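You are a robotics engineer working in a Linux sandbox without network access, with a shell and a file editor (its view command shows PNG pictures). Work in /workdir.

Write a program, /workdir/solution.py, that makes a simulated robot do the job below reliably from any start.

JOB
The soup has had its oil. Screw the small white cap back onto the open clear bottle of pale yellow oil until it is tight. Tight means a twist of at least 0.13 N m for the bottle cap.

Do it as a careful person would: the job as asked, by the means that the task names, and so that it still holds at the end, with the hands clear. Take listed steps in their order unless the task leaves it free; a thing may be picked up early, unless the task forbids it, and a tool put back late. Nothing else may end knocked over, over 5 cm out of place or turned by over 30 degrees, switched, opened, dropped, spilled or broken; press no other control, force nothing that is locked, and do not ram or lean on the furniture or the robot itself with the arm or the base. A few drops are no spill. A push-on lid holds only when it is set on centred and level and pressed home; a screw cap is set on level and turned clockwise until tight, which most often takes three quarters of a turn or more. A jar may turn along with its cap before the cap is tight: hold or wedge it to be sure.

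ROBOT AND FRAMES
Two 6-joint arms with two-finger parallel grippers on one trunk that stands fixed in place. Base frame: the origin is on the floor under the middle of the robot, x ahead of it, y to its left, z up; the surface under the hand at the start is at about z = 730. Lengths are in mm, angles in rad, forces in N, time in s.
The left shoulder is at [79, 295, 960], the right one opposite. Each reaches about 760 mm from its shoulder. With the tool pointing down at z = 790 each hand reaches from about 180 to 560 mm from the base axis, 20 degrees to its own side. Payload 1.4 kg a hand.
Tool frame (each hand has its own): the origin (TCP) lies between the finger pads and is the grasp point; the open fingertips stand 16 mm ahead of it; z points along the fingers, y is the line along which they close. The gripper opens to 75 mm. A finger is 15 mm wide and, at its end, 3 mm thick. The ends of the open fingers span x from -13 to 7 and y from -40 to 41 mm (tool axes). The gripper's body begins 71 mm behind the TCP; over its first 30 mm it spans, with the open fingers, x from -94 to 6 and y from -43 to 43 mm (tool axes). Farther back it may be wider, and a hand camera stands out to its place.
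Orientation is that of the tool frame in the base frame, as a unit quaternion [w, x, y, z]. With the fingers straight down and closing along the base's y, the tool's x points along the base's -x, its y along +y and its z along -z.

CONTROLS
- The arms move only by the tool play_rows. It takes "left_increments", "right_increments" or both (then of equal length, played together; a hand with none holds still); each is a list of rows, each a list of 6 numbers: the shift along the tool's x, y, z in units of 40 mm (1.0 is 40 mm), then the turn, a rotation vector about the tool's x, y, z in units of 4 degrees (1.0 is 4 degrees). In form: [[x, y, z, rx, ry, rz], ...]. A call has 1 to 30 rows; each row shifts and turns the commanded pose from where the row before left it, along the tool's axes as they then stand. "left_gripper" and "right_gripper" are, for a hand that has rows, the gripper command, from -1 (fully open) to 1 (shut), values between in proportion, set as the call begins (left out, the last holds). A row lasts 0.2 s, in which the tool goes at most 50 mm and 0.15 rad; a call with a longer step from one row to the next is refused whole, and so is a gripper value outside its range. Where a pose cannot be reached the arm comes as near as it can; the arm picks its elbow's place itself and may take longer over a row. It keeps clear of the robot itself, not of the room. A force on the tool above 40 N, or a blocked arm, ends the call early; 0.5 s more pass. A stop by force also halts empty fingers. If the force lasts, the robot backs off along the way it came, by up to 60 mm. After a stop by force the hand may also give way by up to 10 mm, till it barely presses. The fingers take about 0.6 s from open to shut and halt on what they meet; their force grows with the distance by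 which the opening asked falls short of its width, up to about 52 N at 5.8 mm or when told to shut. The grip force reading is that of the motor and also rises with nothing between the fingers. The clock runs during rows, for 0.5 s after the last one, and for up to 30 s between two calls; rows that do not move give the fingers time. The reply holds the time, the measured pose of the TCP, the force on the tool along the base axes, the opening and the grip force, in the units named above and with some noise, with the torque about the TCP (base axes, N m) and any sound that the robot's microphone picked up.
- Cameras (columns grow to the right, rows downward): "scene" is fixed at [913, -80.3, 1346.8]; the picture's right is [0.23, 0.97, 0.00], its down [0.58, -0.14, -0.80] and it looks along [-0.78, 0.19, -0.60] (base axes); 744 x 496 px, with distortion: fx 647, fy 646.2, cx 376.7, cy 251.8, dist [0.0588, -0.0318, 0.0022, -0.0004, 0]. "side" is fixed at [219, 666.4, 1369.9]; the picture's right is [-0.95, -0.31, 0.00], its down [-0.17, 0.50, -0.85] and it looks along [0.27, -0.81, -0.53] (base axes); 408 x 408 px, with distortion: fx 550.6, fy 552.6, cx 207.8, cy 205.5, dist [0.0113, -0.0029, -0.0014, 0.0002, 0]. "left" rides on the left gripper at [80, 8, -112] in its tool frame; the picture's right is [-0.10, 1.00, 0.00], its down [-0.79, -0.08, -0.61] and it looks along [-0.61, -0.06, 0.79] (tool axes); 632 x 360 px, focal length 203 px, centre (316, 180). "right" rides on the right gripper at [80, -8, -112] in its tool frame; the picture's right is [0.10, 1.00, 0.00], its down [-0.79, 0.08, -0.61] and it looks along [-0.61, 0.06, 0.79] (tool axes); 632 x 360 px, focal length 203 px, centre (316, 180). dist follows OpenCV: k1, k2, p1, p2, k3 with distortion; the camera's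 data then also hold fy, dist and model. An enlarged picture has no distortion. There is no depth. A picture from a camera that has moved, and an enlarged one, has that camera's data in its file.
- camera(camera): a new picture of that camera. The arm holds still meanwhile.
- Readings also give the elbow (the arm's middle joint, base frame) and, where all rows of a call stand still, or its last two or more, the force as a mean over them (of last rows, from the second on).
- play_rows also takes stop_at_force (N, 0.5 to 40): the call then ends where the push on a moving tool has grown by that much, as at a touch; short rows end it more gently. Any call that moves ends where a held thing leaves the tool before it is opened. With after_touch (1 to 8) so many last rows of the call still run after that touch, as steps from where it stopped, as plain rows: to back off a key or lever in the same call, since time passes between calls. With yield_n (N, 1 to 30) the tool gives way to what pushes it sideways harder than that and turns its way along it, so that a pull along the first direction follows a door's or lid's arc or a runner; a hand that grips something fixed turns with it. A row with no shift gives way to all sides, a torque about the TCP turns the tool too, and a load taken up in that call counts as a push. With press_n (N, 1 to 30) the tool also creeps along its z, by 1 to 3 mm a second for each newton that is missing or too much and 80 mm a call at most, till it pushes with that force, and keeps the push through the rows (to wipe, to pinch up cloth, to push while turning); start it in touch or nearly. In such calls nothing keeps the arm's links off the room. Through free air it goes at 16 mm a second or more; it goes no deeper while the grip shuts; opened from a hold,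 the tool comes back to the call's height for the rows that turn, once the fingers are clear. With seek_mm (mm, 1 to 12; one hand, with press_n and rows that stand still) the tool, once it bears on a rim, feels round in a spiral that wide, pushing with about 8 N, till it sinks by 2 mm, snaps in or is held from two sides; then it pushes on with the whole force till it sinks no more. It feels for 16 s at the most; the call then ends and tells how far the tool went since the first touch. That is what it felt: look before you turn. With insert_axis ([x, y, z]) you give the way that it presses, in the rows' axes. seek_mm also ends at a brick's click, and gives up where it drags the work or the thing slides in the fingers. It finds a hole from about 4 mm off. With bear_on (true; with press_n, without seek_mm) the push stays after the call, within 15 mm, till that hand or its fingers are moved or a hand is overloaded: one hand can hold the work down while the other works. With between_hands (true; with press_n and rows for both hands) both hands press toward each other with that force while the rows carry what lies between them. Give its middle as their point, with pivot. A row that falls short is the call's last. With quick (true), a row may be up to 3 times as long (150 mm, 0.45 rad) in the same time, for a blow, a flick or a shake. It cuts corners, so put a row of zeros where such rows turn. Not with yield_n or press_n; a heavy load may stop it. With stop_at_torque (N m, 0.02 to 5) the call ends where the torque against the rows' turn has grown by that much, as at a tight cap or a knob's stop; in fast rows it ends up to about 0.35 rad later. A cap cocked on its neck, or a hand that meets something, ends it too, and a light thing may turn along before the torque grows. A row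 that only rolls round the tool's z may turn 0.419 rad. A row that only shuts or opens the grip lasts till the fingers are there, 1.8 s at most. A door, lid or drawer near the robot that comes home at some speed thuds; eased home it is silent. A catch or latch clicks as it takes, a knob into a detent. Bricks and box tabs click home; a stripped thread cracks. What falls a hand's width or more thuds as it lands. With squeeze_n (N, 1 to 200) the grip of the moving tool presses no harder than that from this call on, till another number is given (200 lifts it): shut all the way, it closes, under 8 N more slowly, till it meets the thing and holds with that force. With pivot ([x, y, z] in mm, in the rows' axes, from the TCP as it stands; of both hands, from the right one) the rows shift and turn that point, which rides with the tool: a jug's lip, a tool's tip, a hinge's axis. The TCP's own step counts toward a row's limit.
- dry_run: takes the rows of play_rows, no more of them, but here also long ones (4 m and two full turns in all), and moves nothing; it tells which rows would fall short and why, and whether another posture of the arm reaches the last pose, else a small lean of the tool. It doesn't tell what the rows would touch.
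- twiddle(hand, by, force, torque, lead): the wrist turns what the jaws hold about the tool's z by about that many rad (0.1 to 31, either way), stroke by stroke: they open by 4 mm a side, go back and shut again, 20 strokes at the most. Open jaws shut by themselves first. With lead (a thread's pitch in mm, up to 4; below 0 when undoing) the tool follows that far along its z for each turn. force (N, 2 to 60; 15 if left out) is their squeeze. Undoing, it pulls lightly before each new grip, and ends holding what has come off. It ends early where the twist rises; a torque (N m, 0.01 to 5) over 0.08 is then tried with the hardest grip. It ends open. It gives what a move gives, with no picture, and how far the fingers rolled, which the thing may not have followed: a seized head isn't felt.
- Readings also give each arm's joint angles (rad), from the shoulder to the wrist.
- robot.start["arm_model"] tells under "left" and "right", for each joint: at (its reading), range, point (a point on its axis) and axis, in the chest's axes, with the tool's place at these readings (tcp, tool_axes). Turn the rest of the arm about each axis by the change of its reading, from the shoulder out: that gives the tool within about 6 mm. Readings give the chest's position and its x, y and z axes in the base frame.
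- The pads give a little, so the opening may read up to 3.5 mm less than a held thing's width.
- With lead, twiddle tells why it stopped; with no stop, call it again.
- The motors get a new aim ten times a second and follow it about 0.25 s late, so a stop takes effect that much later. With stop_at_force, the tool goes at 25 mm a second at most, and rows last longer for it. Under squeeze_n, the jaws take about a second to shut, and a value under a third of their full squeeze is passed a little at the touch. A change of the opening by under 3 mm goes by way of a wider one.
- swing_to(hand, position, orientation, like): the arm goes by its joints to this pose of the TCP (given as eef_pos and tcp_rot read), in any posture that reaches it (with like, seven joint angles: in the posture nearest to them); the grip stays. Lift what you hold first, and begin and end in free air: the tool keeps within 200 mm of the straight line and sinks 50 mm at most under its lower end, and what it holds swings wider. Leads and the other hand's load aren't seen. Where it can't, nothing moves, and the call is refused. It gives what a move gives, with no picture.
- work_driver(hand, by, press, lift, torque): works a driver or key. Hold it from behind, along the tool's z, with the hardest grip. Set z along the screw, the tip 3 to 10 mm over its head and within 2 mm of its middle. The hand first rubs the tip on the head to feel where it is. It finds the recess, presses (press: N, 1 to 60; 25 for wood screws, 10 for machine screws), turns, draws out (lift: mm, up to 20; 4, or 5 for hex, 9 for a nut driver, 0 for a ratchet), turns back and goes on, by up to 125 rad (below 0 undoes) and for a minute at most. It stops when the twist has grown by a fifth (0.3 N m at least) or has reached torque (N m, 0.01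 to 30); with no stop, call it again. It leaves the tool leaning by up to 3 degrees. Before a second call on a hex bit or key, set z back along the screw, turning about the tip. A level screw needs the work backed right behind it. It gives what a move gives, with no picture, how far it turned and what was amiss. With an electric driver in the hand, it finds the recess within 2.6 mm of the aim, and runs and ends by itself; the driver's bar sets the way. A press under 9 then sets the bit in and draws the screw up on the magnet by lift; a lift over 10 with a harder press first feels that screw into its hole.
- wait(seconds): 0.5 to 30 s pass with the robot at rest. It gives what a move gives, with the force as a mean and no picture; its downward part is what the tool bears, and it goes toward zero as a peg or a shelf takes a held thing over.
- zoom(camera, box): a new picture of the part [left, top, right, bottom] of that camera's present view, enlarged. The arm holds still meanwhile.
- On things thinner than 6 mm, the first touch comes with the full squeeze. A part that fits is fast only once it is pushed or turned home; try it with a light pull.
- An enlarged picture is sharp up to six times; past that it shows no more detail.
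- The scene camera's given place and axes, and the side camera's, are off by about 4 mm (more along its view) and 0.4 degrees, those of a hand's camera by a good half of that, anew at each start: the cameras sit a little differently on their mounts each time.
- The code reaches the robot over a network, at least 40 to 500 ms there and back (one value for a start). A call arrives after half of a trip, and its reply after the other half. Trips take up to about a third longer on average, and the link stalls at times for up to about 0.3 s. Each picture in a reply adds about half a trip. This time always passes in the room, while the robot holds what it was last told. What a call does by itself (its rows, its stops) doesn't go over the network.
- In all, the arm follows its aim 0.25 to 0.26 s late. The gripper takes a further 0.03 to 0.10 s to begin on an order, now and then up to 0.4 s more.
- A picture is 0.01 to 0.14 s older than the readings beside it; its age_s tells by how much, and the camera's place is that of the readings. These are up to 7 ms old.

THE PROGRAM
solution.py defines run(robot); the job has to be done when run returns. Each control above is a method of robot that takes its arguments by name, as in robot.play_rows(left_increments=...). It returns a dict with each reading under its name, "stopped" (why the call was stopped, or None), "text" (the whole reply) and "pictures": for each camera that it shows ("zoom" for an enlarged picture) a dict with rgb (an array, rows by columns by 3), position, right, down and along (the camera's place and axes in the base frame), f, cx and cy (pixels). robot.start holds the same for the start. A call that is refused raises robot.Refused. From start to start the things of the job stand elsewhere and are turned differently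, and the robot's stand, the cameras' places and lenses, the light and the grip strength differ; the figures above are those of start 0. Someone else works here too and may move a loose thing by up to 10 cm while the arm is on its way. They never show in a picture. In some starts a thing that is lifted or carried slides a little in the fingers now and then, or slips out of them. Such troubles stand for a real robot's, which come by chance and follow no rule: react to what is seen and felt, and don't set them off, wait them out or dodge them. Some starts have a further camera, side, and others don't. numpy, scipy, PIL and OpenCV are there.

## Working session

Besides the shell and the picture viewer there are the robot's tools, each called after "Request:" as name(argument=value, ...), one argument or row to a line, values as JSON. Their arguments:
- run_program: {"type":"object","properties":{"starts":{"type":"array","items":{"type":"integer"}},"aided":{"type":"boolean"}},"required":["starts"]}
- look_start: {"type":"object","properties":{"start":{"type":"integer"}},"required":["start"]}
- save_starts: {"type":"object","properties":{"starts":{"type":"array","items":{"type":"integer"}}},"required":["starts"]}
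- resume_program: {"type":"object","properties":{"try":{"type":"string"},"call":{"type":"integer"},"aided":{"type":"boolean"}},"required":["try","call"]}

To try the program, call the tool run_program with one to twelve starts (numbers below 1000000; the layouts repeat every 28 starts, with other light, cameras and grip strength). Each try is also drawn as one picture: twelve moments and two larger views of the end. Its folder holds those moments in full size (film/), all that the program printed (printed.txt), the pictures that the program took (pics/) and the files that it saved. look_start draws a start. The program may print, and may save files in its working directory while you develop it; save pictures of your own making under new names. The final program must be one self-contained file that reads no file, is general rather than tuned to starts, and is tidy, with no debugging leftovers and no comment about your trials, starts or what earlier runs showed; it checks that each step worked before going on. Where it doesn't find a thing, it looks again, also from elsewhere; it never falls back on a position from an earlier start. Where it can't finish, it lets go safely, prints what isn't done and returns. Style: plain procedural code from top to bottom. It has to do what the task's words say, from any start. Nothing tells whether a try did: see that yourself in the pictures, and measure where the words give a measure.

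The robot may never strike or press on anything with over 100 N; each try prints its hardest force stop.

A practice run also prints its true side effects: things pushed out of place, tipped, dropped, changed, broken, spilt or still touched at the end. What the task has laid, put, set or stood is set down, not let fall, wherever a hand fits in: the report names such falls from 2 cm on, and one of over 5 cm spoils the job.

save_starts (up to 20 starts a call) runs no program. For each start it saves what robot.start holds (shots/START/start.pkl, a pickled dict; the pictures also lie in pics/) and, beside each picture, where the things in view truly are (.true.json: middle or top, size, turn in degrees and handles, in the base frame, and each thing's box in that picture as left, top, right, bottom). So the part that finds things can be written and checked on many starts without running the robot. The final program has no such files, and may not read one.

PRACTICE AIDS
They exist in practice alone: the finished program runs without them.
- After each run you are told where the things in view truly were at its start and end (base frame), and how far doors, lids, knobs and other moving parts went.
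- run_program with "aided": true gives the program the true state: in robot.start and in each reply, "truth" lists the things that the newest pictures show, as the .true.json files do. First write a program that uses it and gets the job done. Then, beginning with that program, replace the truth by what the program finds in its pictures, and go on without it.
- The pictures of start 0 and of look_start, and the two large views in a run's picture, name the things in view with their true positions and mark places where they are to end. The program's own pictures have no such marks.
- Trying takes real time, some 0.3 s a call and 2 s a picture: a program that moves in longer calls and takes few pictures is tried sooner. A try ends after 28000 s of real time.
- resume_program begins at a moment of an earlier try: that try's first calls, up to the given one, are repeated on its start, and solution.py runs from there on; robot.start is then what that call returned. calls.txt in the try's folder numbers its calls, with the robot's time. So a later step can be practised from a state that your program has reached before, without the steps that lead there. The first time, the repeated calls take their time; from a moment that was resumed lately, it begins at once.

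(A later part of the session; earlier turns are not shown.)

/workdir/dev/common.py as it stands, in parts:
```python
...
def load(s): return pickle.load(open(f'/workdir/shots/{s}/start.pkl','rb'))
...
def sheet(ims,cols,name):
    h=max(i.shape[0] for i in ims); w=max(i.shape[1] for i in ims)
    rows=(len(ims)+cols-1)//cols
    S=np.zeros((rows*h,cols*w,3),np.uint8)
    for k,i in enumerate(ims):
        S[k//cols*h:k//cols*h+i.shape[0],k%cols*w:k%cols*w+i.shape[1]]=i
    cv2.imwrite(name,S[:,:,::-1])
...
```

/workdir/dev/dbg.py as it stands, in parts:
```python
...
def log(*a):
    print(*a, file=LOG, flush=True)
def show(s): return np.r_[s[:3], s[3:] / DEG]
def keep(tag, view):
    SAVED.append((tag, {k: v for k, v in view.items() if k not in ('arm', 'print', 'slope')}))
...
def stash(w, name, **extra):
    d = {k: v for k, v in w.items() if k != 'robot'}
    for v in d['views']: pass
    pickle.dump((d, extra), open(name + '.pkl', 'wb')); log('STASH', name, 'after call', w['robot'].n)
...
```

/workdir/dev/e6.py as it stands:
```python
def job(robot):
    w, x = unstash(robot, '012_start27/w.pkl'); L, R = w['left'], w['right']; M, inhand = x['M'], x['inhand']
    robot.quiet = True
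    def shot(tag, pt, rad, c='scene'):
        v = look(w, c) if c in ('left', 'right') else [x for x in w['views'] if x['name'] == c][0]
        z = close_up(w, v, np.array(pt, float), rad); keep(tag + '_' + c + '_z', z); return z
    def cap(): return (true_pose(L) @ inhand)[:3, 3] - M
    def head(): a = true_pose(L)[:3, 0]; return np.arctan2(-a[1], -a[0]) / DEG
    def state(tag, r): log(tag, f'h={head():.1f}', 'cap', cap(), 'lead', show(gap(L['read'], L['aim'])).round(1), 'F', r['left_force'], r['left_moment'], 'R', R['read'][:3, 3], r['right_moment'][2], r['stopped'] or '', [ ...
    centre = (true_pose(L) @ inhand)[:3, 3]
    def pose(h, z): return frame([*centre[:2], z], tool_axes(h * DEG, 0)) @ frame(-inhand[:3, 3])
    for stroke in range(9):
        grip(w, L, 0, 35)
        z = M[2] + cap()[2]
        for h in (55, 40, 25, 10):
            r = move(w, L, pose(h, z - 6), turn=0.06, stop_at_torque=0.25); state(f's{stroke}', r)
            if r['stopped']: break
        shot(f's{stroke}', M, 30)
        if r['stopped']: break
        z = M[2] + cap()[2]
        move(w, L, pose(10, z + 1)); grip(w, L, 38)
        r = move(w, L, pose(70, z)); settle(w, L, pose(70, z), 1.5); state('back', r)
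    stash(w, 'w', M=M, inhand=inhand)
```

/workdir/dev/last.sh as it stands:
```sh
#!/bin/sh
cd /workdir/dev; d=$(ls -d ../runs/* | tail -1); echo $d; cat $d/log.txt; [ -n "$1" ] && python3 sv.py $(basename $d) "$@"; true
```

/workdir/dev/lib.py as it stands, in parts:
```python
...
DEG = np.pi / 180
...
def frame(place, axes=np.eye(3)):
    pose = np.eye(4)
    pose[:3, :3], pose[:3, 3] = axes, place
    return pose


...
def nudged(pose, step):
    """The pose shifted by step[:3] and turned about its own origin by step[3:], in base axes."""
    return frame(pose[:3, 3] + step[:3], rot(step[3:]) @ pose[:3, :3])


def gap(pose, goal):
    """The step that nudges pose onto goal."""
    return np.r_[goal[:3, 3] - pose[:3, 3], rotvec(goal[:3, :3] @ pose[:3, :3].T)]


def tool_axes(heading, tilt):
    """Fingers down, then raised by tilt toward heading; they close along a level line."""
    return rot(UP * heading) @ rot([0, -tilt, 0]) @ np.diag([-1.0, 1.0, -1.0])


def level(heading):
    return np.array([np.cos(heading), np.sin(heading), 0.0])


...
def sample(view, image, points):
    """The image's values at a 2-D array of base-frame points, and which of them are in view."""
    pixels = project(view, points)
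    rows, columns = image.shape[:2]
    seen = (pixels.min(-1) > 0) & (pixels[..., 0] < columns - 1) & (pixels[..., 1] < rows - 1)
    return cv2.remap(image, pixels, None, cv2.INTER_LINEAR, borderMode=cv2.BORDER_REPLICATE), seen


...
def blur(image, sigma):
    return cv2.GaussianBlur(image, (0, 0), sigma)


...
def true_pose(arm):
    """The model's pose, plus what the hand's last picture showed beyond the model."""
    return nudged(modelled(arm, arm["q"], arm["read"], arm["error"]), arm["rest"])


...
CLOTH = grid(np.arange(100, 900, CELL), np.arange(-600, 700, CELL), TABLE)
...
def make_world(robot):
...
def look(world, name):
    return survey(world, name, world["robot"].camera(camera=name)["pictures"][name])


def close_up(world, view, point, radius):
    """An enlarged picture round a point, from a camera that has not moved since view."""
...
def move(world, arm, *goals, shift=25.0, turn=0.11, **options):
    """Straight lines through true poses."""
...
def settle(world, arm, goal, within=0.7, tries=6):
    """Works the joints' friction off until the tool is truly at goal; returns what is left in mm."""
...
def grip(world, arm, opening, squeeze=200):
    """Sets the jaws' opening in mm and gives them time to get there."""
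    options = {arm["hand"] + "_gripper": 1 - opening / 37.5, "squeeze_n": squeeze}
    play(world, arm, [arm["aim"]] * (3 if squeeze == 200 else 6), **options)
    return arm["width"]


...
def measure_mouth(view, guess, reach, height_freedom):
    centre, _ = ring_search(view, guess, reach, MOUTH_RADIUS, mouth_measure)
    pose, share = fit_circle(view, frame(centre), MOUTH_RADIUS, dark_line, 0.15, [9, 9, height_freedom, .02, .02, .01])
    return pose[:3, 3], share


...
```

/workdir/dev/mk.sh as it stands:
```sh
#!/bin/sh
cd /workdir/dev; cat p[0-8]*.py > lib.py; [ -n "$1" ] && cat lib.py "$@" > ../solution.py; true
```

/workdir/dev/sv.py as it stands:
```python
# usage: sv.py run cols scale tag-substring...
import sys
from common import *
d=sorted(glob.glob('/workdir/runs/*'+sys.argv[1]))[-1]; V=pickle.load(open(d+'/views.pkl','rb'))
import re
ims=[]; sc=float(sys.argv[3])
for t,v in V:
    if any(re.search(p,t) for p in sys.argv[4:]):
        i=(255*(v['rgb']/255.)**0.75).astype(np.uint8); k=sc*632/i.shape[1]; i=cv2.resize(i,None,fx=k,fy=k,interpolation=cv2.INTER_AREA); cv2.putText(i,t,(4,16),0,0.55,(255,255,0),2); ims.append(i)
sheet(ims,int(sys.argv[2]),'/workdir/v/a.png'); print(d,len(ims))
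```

Request:
resume_program(
  try="012_start27",
  call=131,
  aided=true,
)

```text
start 27: the program ran to its end; ended at 170 s after 6 calls; force stops 0; side effects: almond oil is still touched; almond oil/cap is still touched; picture: runs/015_start27/film.png
truly, at the start (base frame, mm): almond oil bottle middle [404.0, 75.0, 802.0], turned -129.0 degrees; green pepper piece middle [489.0, -152.0, 824.0], turned 90.0 degrees; cabbage piece middle [505.0, -124.0, 825.0], turned 90.0 degrees; salt shaker middle [410.0, 370.0, 774.0], turned 100.0 degrees; tomato piece middle [484.0, -195.0, 821.0], turned 90.0 degrees; onion piece middle [521.0, -105.0, 823.0], turned 90.0 degrees; marrow piece middle [500.0, -173.0, 823.0], turned 90.0 degrees; cabbage piece middle [518.0, -150.0, 825.0], turned 90.0 degrees; onion piece middle [528.0, -130.0, 823.0], turned 90.0 degrees; bottle cap middle [452.0, -306.0, 867.0], turned 87.0 degrees; marrow piece middle [498.0, -231.0, 824.0], turned 90.0 degrees; marrow piece middle [536.0, -160.0, 825.0], turned 90.0 degrees; marrow piece middle [558.0, -92.0, 825.0], turned 90.0 degrees; tomato piece middle [528.0, -193.0, 820.0], turned 90.0 degrees; pumpkin piece middle [556.0, -112.0, 822.0], turned 90.0 degrees; tomato piece middle [551.0, -140.0, 822.0], turned 90.0 degrees
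truly, at the end (base frame, mm): almond oil bottle middle [406.0, 74.0, 802.0], turned -126.0 degrees; bottle cap middle [406.0, 75.0, 873.0], turned 117.0 degrees; onion piece middle [521.0, -105.0, 823.0], turned 90.0 degrees; cabbage piece middle [505.0, -124.0, 825.0], turned 90.0 degrees; marrow piece middle [558.0, -92.0, 825.0], turned 90.0 degrees; onion piece middle [504.0, -136.0, 825.0], turned 90.0 degrees; onion piece middle [528.0, -130.0, 823.0], turned 90.0 degrees; pumpkin piece middle [556.0, -112.0, 822.0], turned 90.0 degrees; green pepper piece middle [489.0, -152.0, 824.0], turned 90.0 degrees; cabbage piece middle [518.0, -150.0, 825.0], turned 90.0 degrees; tomato piece middle [551.0, -140.0, 822.0], turned 90.0 degrees; green pepper piece middle [520.0, -164.0, 825.0], turned 90.0 degrees; marrow piece middle [500.0, -173.0, 823.0], turned 90.0 degrees; marrow piece middle [536.0, -160.0, 825.0], turned 90.0 degrees; marrow piece middle [598.0, -121.0, 824.0], turned 90.0 degrees; tomato piece middle [484.0, -195.0, 821.0], turned 90.0 degrees
```

```bash
/workdir/dev/last.sh | cut -c1-1500
```

```text
../runs/015_start27
  #1 t=163.6 play_ {left: 8, stop_at_torque: 0.02} [406.7, 68.2, 887.1] F [-8.2, 4.9, -2.5] [0.13, 0.05, 0.1] w 24.9 18.3 
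{'stopped': None, 't': 163.6, 'left_eef_pos': [406.7, 68.2, 887.1], 'left_tcp_rot': [0.002, -0.344, 0.938, -0.049], 'left_force': [-8.2, 4.9, -2.5], 'left_moment': [0.13, 0.05, 0.1], 'left_grip_width': 24.9, 'left_grip_force': 18.3, 'left_joint angles': [0.468, 0.59, 0.0, 1.436, 1.04, 1.508, 1.173], 'left_elbow': [208.0, 225.3, 1177.0], 'right_eef_pos': [403.0, 72.7, 811.4], 'right_tcp_rot': [0.539, -0.371, 0.711, 0.259], 'right_force': [0.5, 0.2, -0.4], 'right_moment': [-0.23, -0.03, -0.07], 'right_grip_width': 35.6, 'right_grip_force': 48.5, 'right_joint angles': [0.789, 0.731, 0.0, 2.271, -1.138, 1.436, -0.073], 'right_elbow': [197.8, -160.0, 1159.6], "left joints allow a turn about the tool's z of": [2.443, -0.873], 'chest position': [0.1, -0.0, 960.0], 'chest axes': [[1.0, 0.0, 0.0], [0.0, 1.0, 0.0], [0.0, 0.0, 1.0]]}
t: 163.6
left_eef_pos: [406.7, 68.2, 887.1]
left_tcp_rot: [0.002, -0.344, 0.938, -0.049]
left_force: [-8.2, 4.9, -2.5]
left_moment: [0.13, 0.05, 0.1]
left_grip_width: 24.9
left_grip_force: 18.3
left_joint angles: [0.468, 0.59, 0.0, 1.436, 1.04, 1.508, 1.173]
left_elbow: [208.0, 225.3, 1177.0]
right_eef_pos: [403.0, 72.7, 811.4]
right_tcp_rot: [0.539, -0.371, 0.711, 0.259]
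right_force: [0.5, 0.2, -0.4]
right_moment: [-0.23, -0.03, -0.07]
right_grip_width: 35.6
right_grip_force: 48.5
right_joint angles: [0.789, 0.731, 0.0, 2.271, -1.138, 1.436, -0.073]
right_elbow: [197.8, -160.0, 1159.6]
left joints allow a turn about the tool's z of: [2.443, -0.873]
chest position: [0.1, -0.0, 960.0]
chest axes: [[1.0, 0.0, 0.0], [0.0, 1.0, 0.0], [0.0, 0.0, 1.0]]
[{'name': 'almond oil bottle', 'centre': [407.0, 74.0, 802.0], 'size': [36.0, 36.0, 144.0], 'yaw': -127.0, 'tilt': 1, 'foot_top_z': [730.0, 875.0]}, {'name': 'bottle cap', 'centre': [406.0, 75.0, 873.0], 'size': [26.0, 26.0, 16.0], 'yaw': 117.0, 'tilt': 1, 'foot_top_z': [864.0, 881.0]}, {'name': 'onion piece', 'centre': [521.0, -105.0, 823.0], 'size': [16.0, 22.0, 10.0], 'yaw': 90.0, 'tilt': 7, 'foot_top_z': [816.0, 830.0]}, {'name': 'cabbage piece', 'centre': [505.0, -124.0, 825.0], 'size': [14.0, 14.0, 4.0], 'yaw': 90.0, 'tilt': 1, 'foot_top_z': [823.0, 828.0]}, {'name': 'marrow piece', 'centre': [558.0, -92.0, 825.0], 'size': [11.0, 22.0, 7.0], 'yaw': 90.0, 'tilt': 5, 'foot_top_z': [821.0, 829.0]}, {'name': 'onion piece', 'centre': [504.0, -136.0, 825.0], 'size': [10.0, 16.0, 5.0], 'yaw': 90.0, 'tilt': 5, 'foot_top_z': [822.0, 828.0]}, {'name': 'onion piece', 'centre': [528.0, -130.0, 823.0], 'size': [20.0, 22.0, 8.0], 'yaw': 90.0, 'tilt': 1, 'foot_top_z': [819.0, 827.0]}, {'name': 'pumpkin piece', 'centre': [556.0, -112.0, 822.0], 'size': [19.0, 28.0, 13.0], 'yaw': 90.0, 'tilt': 8, 'foot_top_z': [814.0, 831.0]}, {'name': 'green pepper piece', 'centre': [489.0, -152.0, 824.0], 'size': [30.0, 25.0, 6.0], 'yaw': 90.0, 'tilt': 1, 'foot_top_z': [821.0, 827.0]}, {'name': 'cabbage piece', 'centre': [518.0, -150.0, 825.0], 'size': [13.0, 21.0, 5.0], 'yaw': 90.0, 'tilt': 1, 'foot_top_z': [823.0, 828.0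]}, {'name': 'tomato piece', 'centre': [551.0, -140.0, 822.0], 'size': [20.0, 29.
  #3 t=166.2 play_ {left: 8, press_n: 4} [407.0, 67.8, 886.2] F [-1.6, 0.7, 5.0] [0.24, 0.22, 0.07] w 24.9 17.6 
  #4 t=167.4 play_ {left: 3} [407.0, 67.8, 886.1] F [-0.5, 0.9, 5.7] [0.22, 0.22, 0.05] w 24.9 18.1 
  #5 t=168.6 play_ {left: 10, stop_at_force: 3} [406.4, 67.7, 887.2] F [0.7, -0.5, 0.1] [0.08, 0.08, 0.02] w 24.9 18.3 stopped in row 2 (left hand): the force on the tool changed by as much as was asked; the commanded pose now lies on the row's line, as far along as the tool got stopped in row 2 (left hand): the force on the tool changed by as much as was asked; the commanded pose now lies on the row's line, as far along as the tool got
  #6 t=169.9 play_ {left: 3} [406.4, 67.7, 887.2] F [0.4, -0.1, 0.6] [0.03, 0.05, 0.05] w 24.9 18.3 
```

```bash
cd /workdir/dev; sed -n '150,156p' ../runs/014_start27/calls.txt; sed -i "s/\[l for l in r\['text'\].split('\\\\n') if 'heard' in l\] or ''/[l for l in r['text'].split('\\\\n') if not l.startswith(('left_', 'right_', 'chest', 't:')) and 'joints allow' not in l] or ''/; s/range(9)/range(6)/" e6.py; grep -n "def state" e6.py | cut -c150-500; ./mk.sh dbg.py e6.py
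```

```text
150 188.0 s play_rows
151 190.7 s play_rows
152 191.5 s play_rows
153 193.8 s play_rows
154 195.5 s play_rows
155 197.2 s play_rows
156 199.1 s play_rows
ment'], 'R', R['read'][:3, 3], r['right_moment'][2], r['stopped'] or '', [l for l in r['text'].split('\n') if not l.startswith(('left_', 'right_', 'chest', 't:')) and 'joints allow' not in l] or '')
```

Request:
resume_program(
  try="012_start27",
  call=131,
)

```text
start 27: the program ran to its end; ended at 271 s after 68 calls; force stops 0; side effects: almond oil is still touched; picture: runs/016_start27/film.png
truly, at the start (base frame, mm): almond oil bottle middle [404.0, 75.0, 802.0], turned -129.0 degrees; green pepper piece middle [489.0, -152.0, 824.0], turned 90.0 degrees; cabbage piece middle [505.0, -124.0, 825.0], turned 90.0 degrees; salt shaker middle [410.0, 370.0, 774.0], turned 100.0 degrees; tomato piece middle [484.0, -195.0, 821.0], turned 90.0 degrees; onion piece middle [521.0, -105.0, 823.0], turned 90.0 degrees; marrow piece middle [500.0, -173.0, 823.0], turned 90.0 degrees; cabbage piece middle [518.0, -150.0, 825.0], turned 90.0 degrees; onion piece middle [528.0, -130.0, 823.0], turned 90.0 degrees; bottle cap middle [452.0, -306.0, 867.0], turned 87.0 degrees; marrow piece middle [498.0, -231.0, 824.0], turned 90.0 degrees; marrow piece middle [536.0, -160.0, 825.0], turned 90.0 degrees; marrow piece middle [558.0, -92.0, 825.0], turned 90.0 degrees; tomato piece middle [528.0, -193.0, 820.0], turned 90.0 degrees; pumpkin piece middle [556.0, -112.0, 822.0], turned 90.0 degrees; tomato piece middle [551.0, -140.0, 822.0], turned 90.0 degrees
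truly, at the end (base frame, mm): almond oil bottle middle [409.0, 72.0, 802.0], turned -128.0 degrees; bottle cap middle [409.0, 72.0, 870.0], turned -123.0 degrees; onion piece middle [521.0, -105.0, 823.0], turned 90.0 degrees; cabbage piece middle [505.0, -124.0, 825.0], turned 90.0 degrees; marrow piece middle [558.0, -92.0, 825.0], turned 90.0 degrees; onion piece middle [528.0, -130.0, 823.0], turned 90.0 degrees; pumpkin piece middle [556.0, -112.0, 822.0], turned 90.0 degrees; green pepper piece middle [489.0, -152.0, 824.0], turned 90.0 degrees; cabbage piece middle [518.0, -150.0, 825.0], turned 90.0 degrees; tomato piece middle [551.0, -140.0, 822.0], turned 90.0 degrees; marrow piece middle [500.0, -173.0, 823.0], turned 90.0 degrees; marrow piece middle [536.0, -160.0, 825.0], turned 90.0 degrees; marrow piece middle [598.0, -121.0, 824.0], turned 90.0 degrees; tomato piece middle [484.0, -195.0, 821.0], turned 90.0 degrees; glass serving bowl middle [543.0, -172.0, 786.0], turned 90.0 degrees; marrow piece middle [593.0, -140.0, 823.0], turned 90.0 degrees
```

```bash
/workdir/dev/last.sh | sed 's/F \[[^]]*\]//' | cut -c1-420 | tail -24
```

```text
s1 h=25.3 cap [-0.73  0.56  3.31] lead [ 0.   0.4 -6.7  0.7  0.  -0.7]  [0.09, -0.03, 0.07] R [403.1  72.4 811.3] 0.01  
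s1 h=10.7 cap [-0.92  0.22  3.46] lead [ 0.2  0.8 -6.8  0.7  0.3 -1.1]  [0.05, 0.02, 0.08] R [403.2  72.4 811.3] -0.04  
back h=70.1 cap [0.11 1.91 3.02] lead [-0.5 -1.4  6.2 -0.5 -1.1 -0.1]  [-0.01, 0.05, -0.03] R [403.2  72.4 811.3] 0.02  
s2 h=55.3 cap [-0.43  1.72  2.57] lead [ 0.1 -0.5 -6.8  0.1  0.6 -0.4]  [0.17, 0.02, 0.07] R [403.2  72.4 811.3] -0.03  
s2 h=40.6 cap [-0.16  1.34  2.28] lead [-0.6 -0.5 -7.   0.8  0.4 -1. ]  [0.15, -0.01, 0.12] R [403.3  72.4 811.3] -0.04  
s2 h=25.2 cap [-0.32  0.64  2.5 ] lead [-0.4  0.3 -7.1  0.9  0.2 -0.6]  [0.08, 0.02, 0.07] R [403.2  72.4 811.3] -0.01  
s2 h=10.4 cap [-0.23  0.92  2.35] lead [-0.5  0.1 -7.   0.7  0.3 -0.8]  [0.0, -0.02, 0.09] R [403.3  72.4 811.3] -0.02  
back h=70.1 cap [-0.99  1.75  2.06] lead [ 1.3 -2.4  6.9 -0.6 -0.8 -0.1]  [-0.05, 0.02, -0.05] R [403.2  72.4 811.3] 0.03  
s3 h=55.4 cap [0.05 2.4  0.74] lead [-0.2 -0.8 -6.7  0.3  0.5 -0.5]  [0.1, 0.01, 0.06] R [403.3  72.4 811.3] -0.01  
s3 h=49.6 cap [-0.27  2.44  0.96] lead [ -0.7  -1.8  -7.5   1.   -0.  -10. ]  [0.03, 0.02, 0.02] R [403.   72.6 811.3] 0.03  ['left hand out of reach, approached as far as the arm can: row 3 (row 3: the arm would meet the other arm; short by 1.0 mm and 0.052 rad)']
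s3 h=34.5 cap [-0.21  1.87  0.9 ] lead [-0.8 -1.2 -7.6  1.4  0.  -9.9]  [0.11, 0.07, 0.16] R [403.   72.6 811.3] -0.07  
s3 h=19.7 cap [-0.38  1.15  0.73] lead [ -0.7  -0.4  -7.2   1.3  -0.2 -10. ]  [0.07, -0.04, 0.08] R [403.   72.6 811.3] 0.03  
back h=69.8 cap [0.12 1.82 0.48] lead [-1.2 -4.3 -2.4  0.4  0.2 -9.6]  [0.03, 0.07, -0.06] R [403.   72.6 811.3] 0.0  
s4 h=64.5 cap [0.54 3.26 0.83] lead [ 0.9 -2.9 -8.2  0.7 -0.  -9.6]  [0.22, 0.19, 0.07] R [403.4  72.3 811.3] -0.08  
s4 h=52.0 cap [0.28 2.82 0.4 ] lead [ -1.6  -2.8  -8.    1.2   0.  -12.4]  [0.17, 0.04, 0.15] R [403.3  72.4 811.3] -0.04  
s4 h=37.5 cap [0.   1.51 0.38] lead [ -1.1  -0.9  -8.1   1.5  -0.2 -12.9]  [0.14, 0.11, 0.18] R [403.4  72.3 811.3] -0.13  
s4 h=25.8 cap [ 1.97 -0.27  0.16] lead [ -3.2   0.9  -8.1   1.7  -0.  -16.1]  [0.11, 0.21, 0.7] R [405.1  71.2 811.4] -0.56  
back h=70.2 cap [-0.47  1.94 -0.23] lead [  0.1  -3.8  -1.9   0.5  -0.2 -11.6]  [0.02, 0.01, -0.04] R [404.7  71.1 811.5] -0.08  
s5 h=68.7 cap [ 1.15  1.43 -0.45] lead [ -2.5  -1.9  -8.5   0.9   0.2 -14. ]  [0.1, 0.03, 0.53] R [404.8  71.6 811.5] -0.36  
s5 h=58.3 cap [ 2.95 -0.64 -0.53] lead [ -4.3   0.5  -8.9   1.9  -0.1 -18.7]  [0.03, 0.2, 0.54] R [406.2  70.2 811.4] -0.42  ['left hand out of reach, approached as far as the arm can: row 10 (row 10: the arm would meet the other arm; short by 1.0 mm and 0.052 rad)']
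s5 h=44.1 cap [ 2.28 -1.62 -0.4 ] lead [ -3.5   1.9  -9.2   2.8  -0.7 -19.4]  [0.02, 0.25, 0.6] R [406.2  70.2 811.4] -0.5  
s5 h=29.2 cap [ 4.13 -0.23 -0.36] lead [ -5.5   0.6  -9.1   2.6  -0.4 -19.4]  [0.06, 0.18, 0.61] R [405.8  70.5 811.4] -0.46  
back h=70.6 cap [-0.45  1.51  0.68] lead [ -0.6  -3.2  -3.8   0.8  -0.1 -15.4]  [0.0, 0.1, -0.03] R [405.1  70.9 811.5] -0.08  
STASH w after call 68
```

```bash
cd /workdir/dev; python3 -c "
from common import *
ims=[]
for s in (7,26,21,2,25,10,22,20,15):
    d=load(s)['pictures']; im=cv2.resize((255*(d['scene']['rgb']/255.)**.8).astype(np.uint8),(558,372),interpolation=cv2.INTER_AREA); cv2.putText(im,str(s),(4,20),0,.7,(255,255,0),2); ims.append(im)
sheet(ims,3,'/workdir/v/a.png')
"
```

```text
(no output)
```

View /workdir/v/a.png

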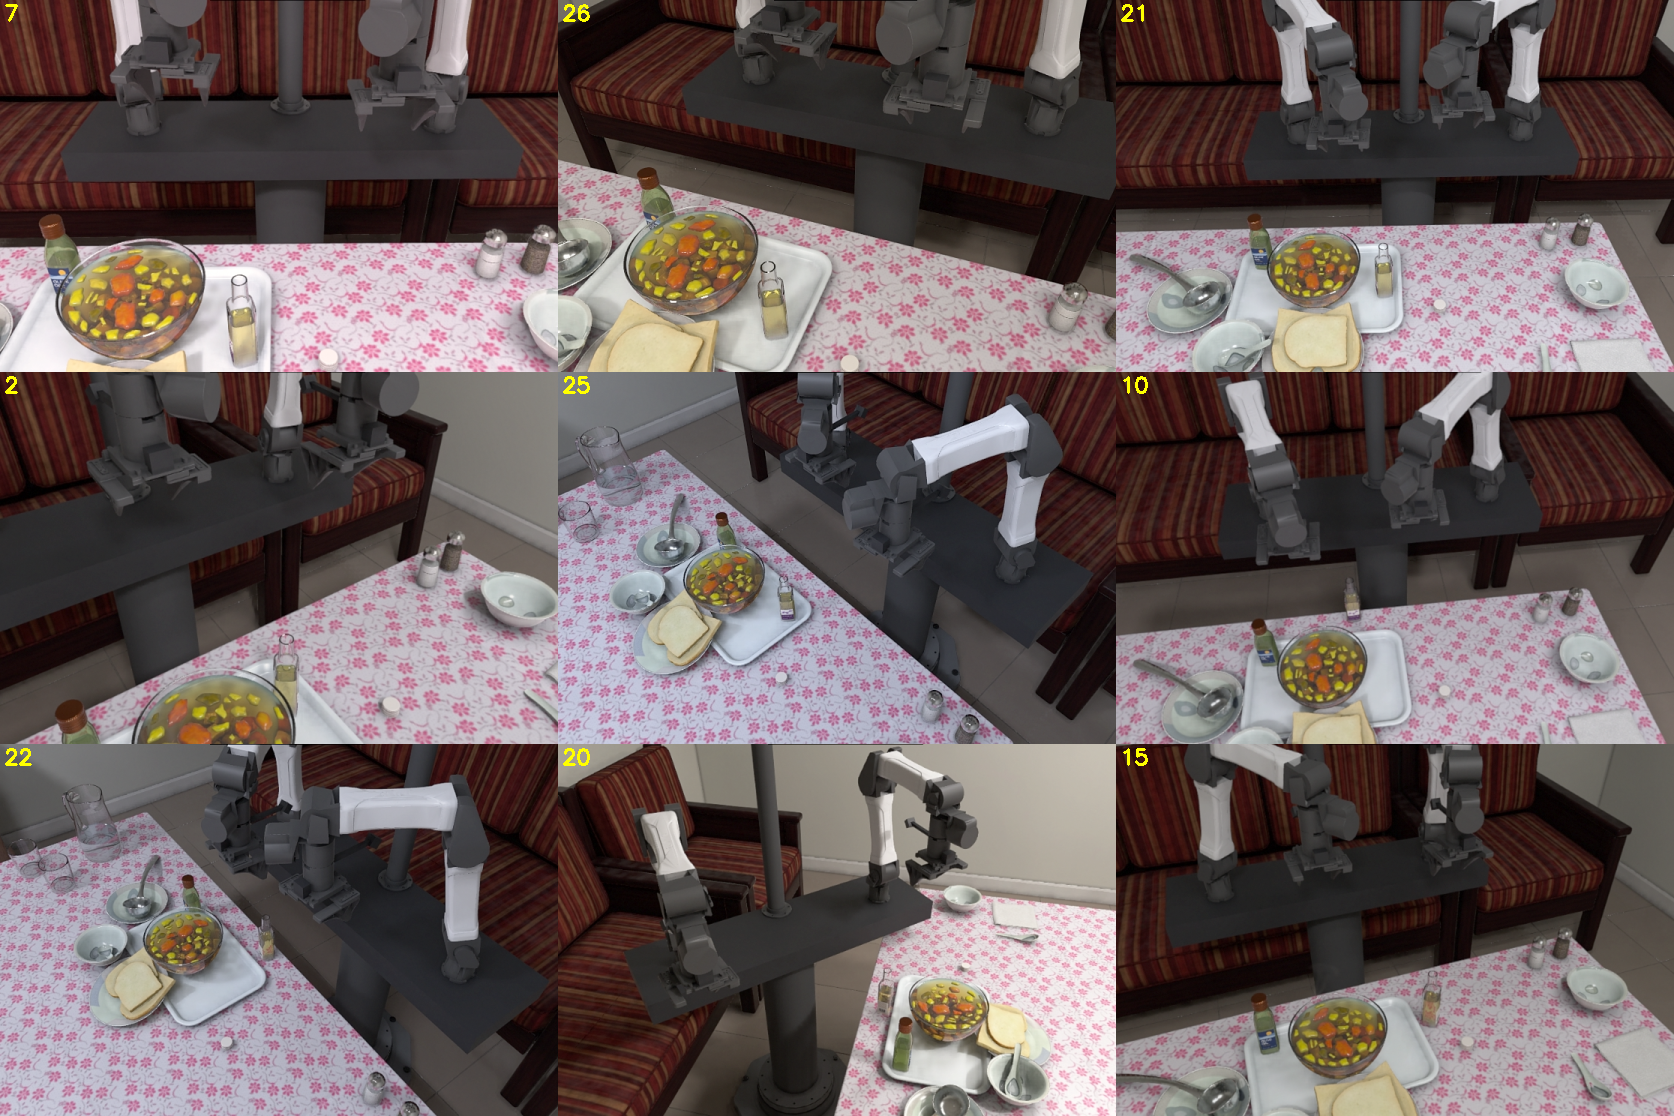

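```bash
cd /workdir/dev; cat > e8.py <<'E'


def job(robot):
    w = make_world(robot); L, R = w['left'], w['right']; robot.quiet = True
    M = np.array([568., -34, 877])
    def shot(tag, pt, rad, c='left'):
        v = look(w, c) if c in ('left', 'right') else [x for x in w['views'] if x['name'] == c][0]
        z = close_up(w, v, np.array(pt, float), rad); keep(tag + '_' + c, v); keep(tag + '_' + c + '_z', z); return z
    def go(arm, g, **k):
        move(w, arm, g, **k); settle(w, arm, g, 1.5); log('settled', show(gap(true_pose(arm), g)))
    move(w, R, frame([260, -260, 1000], tool_axes(10 * DEG, 0)))
    go(L, frame([400, 150, 950], tool_axes(-20 * DEG, 0))); shot('a', M, 60)
    A = tool_axes(-33 * DEG, 40 * DEG)
    go(L, frame(M - 40 * level(-33 * DEG) + [0, 0, 60], A)); z = shot('b', M, 50)
    log('free', *measure_mouth(z, M, 15, 20)); M, s = measure_mouth(z, M, 15, 0.5); log('mouth', M, s)
    grip(w, L, 56)
    G = frame(M - [0, 0, 17], A)
    go(L, nudged(G, np.r_[-25 * level(-33 * DEG) + [0, 0, 35], 0, 0, 0])); z = shot('c', M, 50); log('mouth', *measure_mouth(z, M, 10, 0.5))
    go(L, G); z = shot('d', M, 50); log('mouth', *measure_mouth(z, M, 10, 0.5))
    robot.quiet = False
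    grip(w, L, 0, 10); grip(w, L, 0); z = shot('e', M, 50); shot('e', M, 80, 'scene')
    move(w, L, nudged(G, np.r_[0, 0, 28, 0, 0, 0]), shift=8); z = shot('f', M, 50); shot('f', M, 120, 'scene'); log(show(gap(G, true_pose(L))))
    P = frame([420, 190, 857], tool_axes(-15 * DEG, 40 * DEG))
    move(w, L, nudged(P, np.r_[0, 0, 28, 0, 0, 0]), shift=12); z = shot('g', P[:3, 3], 50); shot('g', P[:3, 3] - [0, 0, 30], 120, 'scene')
    move(w, L, nudged(P, np.r_[0, 0, -3, 0, 0, 0]), shift=4); log(show(gap(P, true_pose(L))))
    grip(w, L, 56); z = shot('h', P[:3, 3], 50)
    move(w, L, nudged(P, np.r_[0, 0, 70, 0, 0, 0])); robot.quiet = True
    go(L, frame([420, 190, 930], tool_axes(20 * DEG, 0))); z = shot('i', [420, 190, 874], 50); M, s = measure_mouth(z, np.array([420., 190, 874]), 15, 0.5); log('mouth', M, s)
    move(w, L, frame([400, 260, 990], tool_axes(20 * DEG, 0)))
    stash(w, 'w', M=M)
E
./mk.sh dbg.py e8.py
```

```text
(no output)
```

Request:
run_program(
  starts=[26],
)

```text
start 26: the program ran to its end; ended at 70 s after 45 calls; force stops 0; side effects: almond oil was pushed out of place; picture: runs/017_start26/film.png
truly, at the start (base frame, mm): almond oil bottle middle [568.0, -34.0, 805.0], turned 28.0 degrees; marrow piece middle [461.0, -191.0, 825.0], turned 90.0 degrees; green pepper piece middle [489.0, -152.0, 824.0], turned 90.0 degrees; bottle cap middle [453.0, -305.0, 867.0], turned 87.0 degrees; tomato piece middle [484.0, -194.0, 821.0], turned 90.0 degrees; cabbage piece middle [505.0, -124.0, 825.0], turned 90.0 degrees; marrow piece middle [500.0, -173.0, 823.0], turned 90.0 degrees; cabbage piece middle [518.0, -150.0, 825.0], turned 90.0 degrees; onion piece middle [521.0, -105.0, 823.0], turned 90.0 degrees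; green pepper piece middle [520.0, -164.0, 825.0], turned 90.0 degrees; marrow piece middle [498.0, -231.0, 824.0], turned 90.0 degrees; salt shaker middle [410.0, 370.0, 774.0], turned 100.0 degrees; onion piece middle [528.0, -130.0, 823.0], turned 90.0 degrees; marrow piece middle [536.0, -160.0, 825.0], turned 90.0 degrees; tomato piece middle [528.0, -192.0, 820.0], turned 90.0 degrees; onion piece middle [526.0, -228.0, 823.0], turned 90.0 degrees
truly, at the end (base frame, mm): almond oil bottle middle [422.0, 188.0, 802.0], turned 45.0 degrees; bottle cap middle [453.0, -305.0, 867.0], turned 87.0 degrees; salt shaker middle [410.0, 370.0, 774.0], turned 100.0 degrees; marrow piece middle [461.0, -191.0, 825.0], turned 90.0 degrees; pepper shaker middle [400.0, 450.0, 774.0], turned 70.0 degrees; olive oil bottle middle [453.0, -305.0, 804.0], turned 87.0 degrees; tomato piece middle [484.0, -194.0, 821.0], turned 90.0 degrees; marrow piece middle [498.0, -231.0, 824.0], turned 90.0 degrees; green pepper piece middle [489.0, -152.0, 824.0], turned 90.0 degrees; marrow piece middle [516.0, -251.0, 825.0], turned 90.0 degrees; marrow piece middle [500.0, -173.0, 823.0], turned 90.0 degrees; onion piece middle [526.0, -228.0, 823.0], turned 90.0 degrees; soup bowl middle [565.0, 425.0, 758.0], turned 160.0 degrees; green pepper piece middle [520.0, -164.0, 825.0], turned 90.0 degrees; cabbage piece middle [518.0, -150.0, 825.0], turned 90.0 degrees; tomato piece middle [528.0, -192.0, 820.0], turned 90.0 degrees
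```

```bash
/workdir/dev/last.sh 4 0.6 '[bcdefghi]_left_z' 'scene_z' '[ab]_left$' | cut -c1-220
```

```text
../runs/017_start26
settled [ 0.25  0.35 -0.11 -0.03  0.25 -0.06]
settled [ 0.31  0.61 -0.87 -0.05 -0.06  0.08]
free [567.56 -30.05 876.77] 0.75
mouth [567.28 -29.85 876.94] 0.75
settled [ 0.36  0.19  0.93  0.06 -0.14 -0.04]
mouth [568.1  -30.74 876.56] 0.6527777777777778
settled [ 0.56 -0.46 -0.36 -0.11 -0.23  0.11]
mouth [571.73 -34.95 876.77] 0.20833333333333334
  #24 t=40.0 play_ {left: 6, left_gripper: 1.0, squeeze_n: 10} [571.4, -35.9, 866.8] F [1.7, -1.3, 0.1] [-0.01, 0.0, -0.03] w 21.1 10.8 
  #25 t=41.2 play_ {left: 3, left_gripper: 1.0, squeeze_n: 200} [571.5, -35.8, 866.8] F [1.2, -0.9, -0.2] [-0.02, -0.05, -0.03] w 20.7 51.1 
  #29 t=45.4 play_ {left: 4} [565.9, -34.1, 882.9] F [-2.4, 1.8, -3.1] [0.01, -0.08, 0.0] w 20.7 51.3 
[-4.72  4.08 15.45  1.26  1.96  0.02]
  #33 t=52.9 play_ {left: 22} [419.7, 185.0, 883.3] F [6.7, -3.1, -1.9] [0.04, 0.1, 0.07] w 20.7 50.5 
  #37 t=57.2 play_ {left: 7} [423.3, 188.0, 859.1] F [-1.4, 0.4, 4.5] [0.12, 0.24, 0.02] w 20.7 50.0 
[-0.57  0.63 -1.47  0.18  0.04 -0.24]
  #38 t=59.0 play_ {left: 3, left_gripper: -0.4933333333333334, squeeze_n: 200} [423.1, 187.4, 859.5] F [0.1, -0.4, 0.6] [0.0, 0.02, -0.03] w 55.9 0.0 
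  #41 t=62.4 play_ {left: 3} [422.7, 186.9, 930.2] F [-1.1, 1.4, -2.7] [-0.01, -0.14, -0.02] w 55.9 0.0 
settled [ 0.34  0.66 -0.31 -0.19  0.14  0.05]
mouth [421.89 189.07 873.84] 1.0
STASH w after call 45
/workdir/runs/017_start26 13
```

View /workdir/v/a.png

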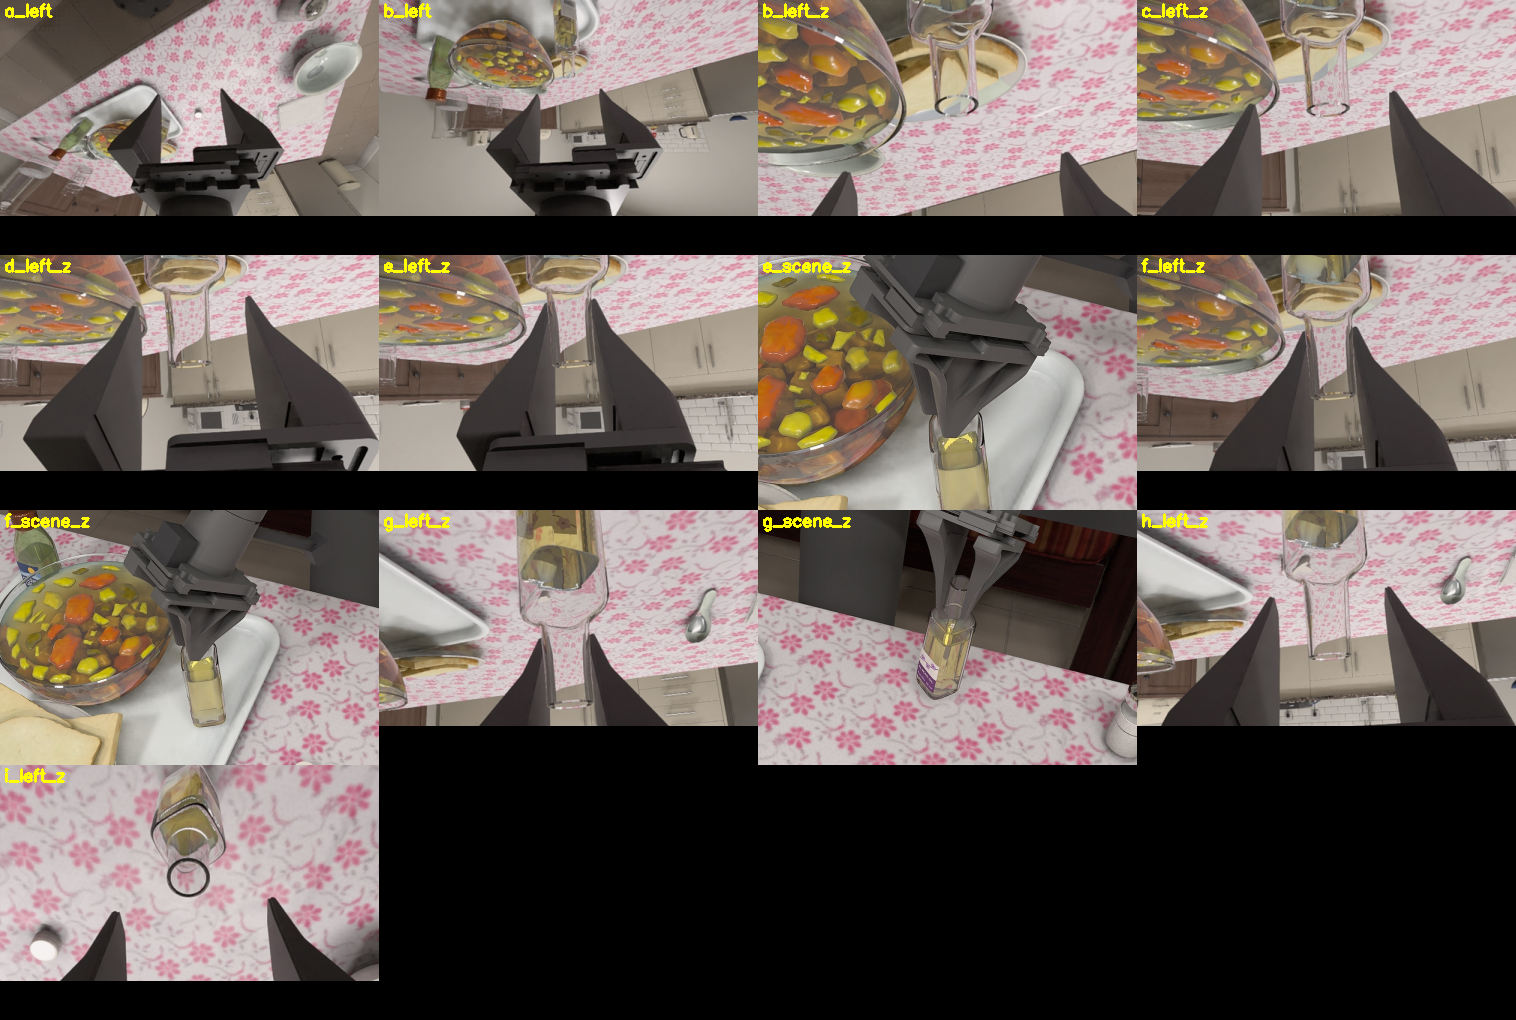

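```bash
cd /workdir/dev; mkdir -p /workdir/cache; cat > cache.py <<'E'
import sys, types
from common import load, pickle
from lib import *
for s in map(int, sys.argv[1:]):
    w = make_world(types.SimpleNamespace(start=load(s))); w.pop('robot')
    for v in w['views']: v.pop('print', None)
    pickle.dump(w, open(f'/workdir/cache/{s}.pkl', 'wb'))
    print(s, [int(v['matches']) for v in w['views']], w['left']['read'][:3, 3].round(), w['right']['read'][:3, 3].round(), flush=True)
E
./mk.sh; (OMP_NUM_THREADS=1 python3 cache.py $(seq 0 2 39) > /tmp/c0 &  OMP_NUM_THREADS=1 python3 cache.py $(seq 1 2 39) > /tmp/c1; wait); sort -n /tmp/c0 /tmp/c1 | head -28
```

```text
0 [0, 184, 426, 416] [328. 221. 986.] [260. -84. 986.]
1 [0, 175, 469, 368] [ 251.  106. 1031.] [ 306. -134.  986.]
2 [0, 211, 472, 382] [325. 224. 989.] [ 265.  -67. 1010.]
3 [0, 172, 465, 532] [309. 122. 987.] [ 310. -122.  987.]
4 [0, 168, 449, 621] [294. 158. 986.] [ 316. -111.  986.]
5 [0, 0, 232, 170] [324. 224. 986.] [ 313. -112.  986.]
6 [0, 248, 571, 625] [294. 160. 986.] [ 316. -106.  987.]
7 [0, 59, 471, 455] [307. 136. 989.] [ 288. -167. 1025.]
8 [0, 166, 489, 643] [293. 162. 986.] [ 316. -107.  986.]
9 [0, 273, 607, 581] [301. 146. 986.] [ 317. -104.  986.]
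10 [0, 257, 562, 720] [264.  63. 986.] [ 332. -212.  986.]
11 [0, 0, 483, 386] [311. 123. 986.] [263. -73. 986.]
12 [0, 256, 523, 749] [ 308.  248. 1009.] [267. -68. 990.]
13 [0, 227, 489, 596] [ 284.  176. 1023.] [ 260.  -82. 1024.]
14 [0, 236, 520, 688] [319. 234. 986.] [268. -56. 986.]
15 [0, 251, 410, 630] [324. 225. 986.] [262. -79. 986.]
16 [0, 194, 534, 727] [293. 162. 986.] [ 311. -124. 1006.]
17 [0, 200, 511, 861] [285. 273. 985.] [271. -12. 986.]
18 [0, 175, 534, 566] [ 296.  155. 1009.] [ 309. -136.  990.]
19 [0, 203, 581, 593] [290. 168. 989.] [267. -58. 989.]
20 [0, 0, 62, 283] [ 238.  315. 1016.] [ 318. -348.  982.]
21 [0, 0, 544, 308] [ 260.   91. 1029.] [ 290. -164.  989.]
22 [0, 228, 627, 382] [ 258.   90. 1022.] [ 301. -142.  986.]
23 [0, 263, 477, 367] [333. 209. 986.] [266. -57. 986.]
24 [0, 191, 413, 417] [ 284.  175. 1022.] [267. -62. 986.]
25 [0, 277, 515, 771] [291. 161. 989.] [ 252. -102. 1023.]
26 [0, 171, 403, 287] [307. 129. 989.] [ 248. -111. 1023.]
27 [0, 0, 325, 583] [294. 160. 986.] [ 267.  -60. 1018.]
```

```bash
cd /workdir/dev; cat > t6.py <<'E'
import sys
from common import pickle, sheet
from lib import *
def balanced(view):
    logs = np.log(blur(view["rgb"].astype(np.float32), 0.7) + 15)
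    table, seen = sample(view, logs, CLOTH[130:400:4, 200:700:4])
    table = table[seen]
    return logs - np.median(table[table[:, 1] >= np.percentile(table[:, 1], 70)], axis=0)
ims=[]
for s in map(int,sys.argv[1:]):
    w=pickle.load(open(f'/workdir/cache/{s}.pkl','rb'))
    for v in w['views']:
        if v['name']=='right': continue
        l=balanced(v); pink=np.minimum(l[...,0]-l[...,1],2*(l[...,2]-l[...,1])); yel=np.minimum(l[...,0],l[...,1]+.1)-l[...,2]
        im=np.dstack([np.clip(pink*1000,0,255),np.clip(yel*500,0,255),np.clip((l[...,1]+2)*50,0,255)]).astype(np.uint8)
        k=min(520/im.shape[1],346/im.shape[0]); ims.append(cv2.resize(im,None,fx=k,fy=k,interpolation=cv2.INTER_AREA))
sheet(ims,3,'/workdir/v/a.png')
E
python3 t6.py 10 2 20 7
```

```text
(no output)
```

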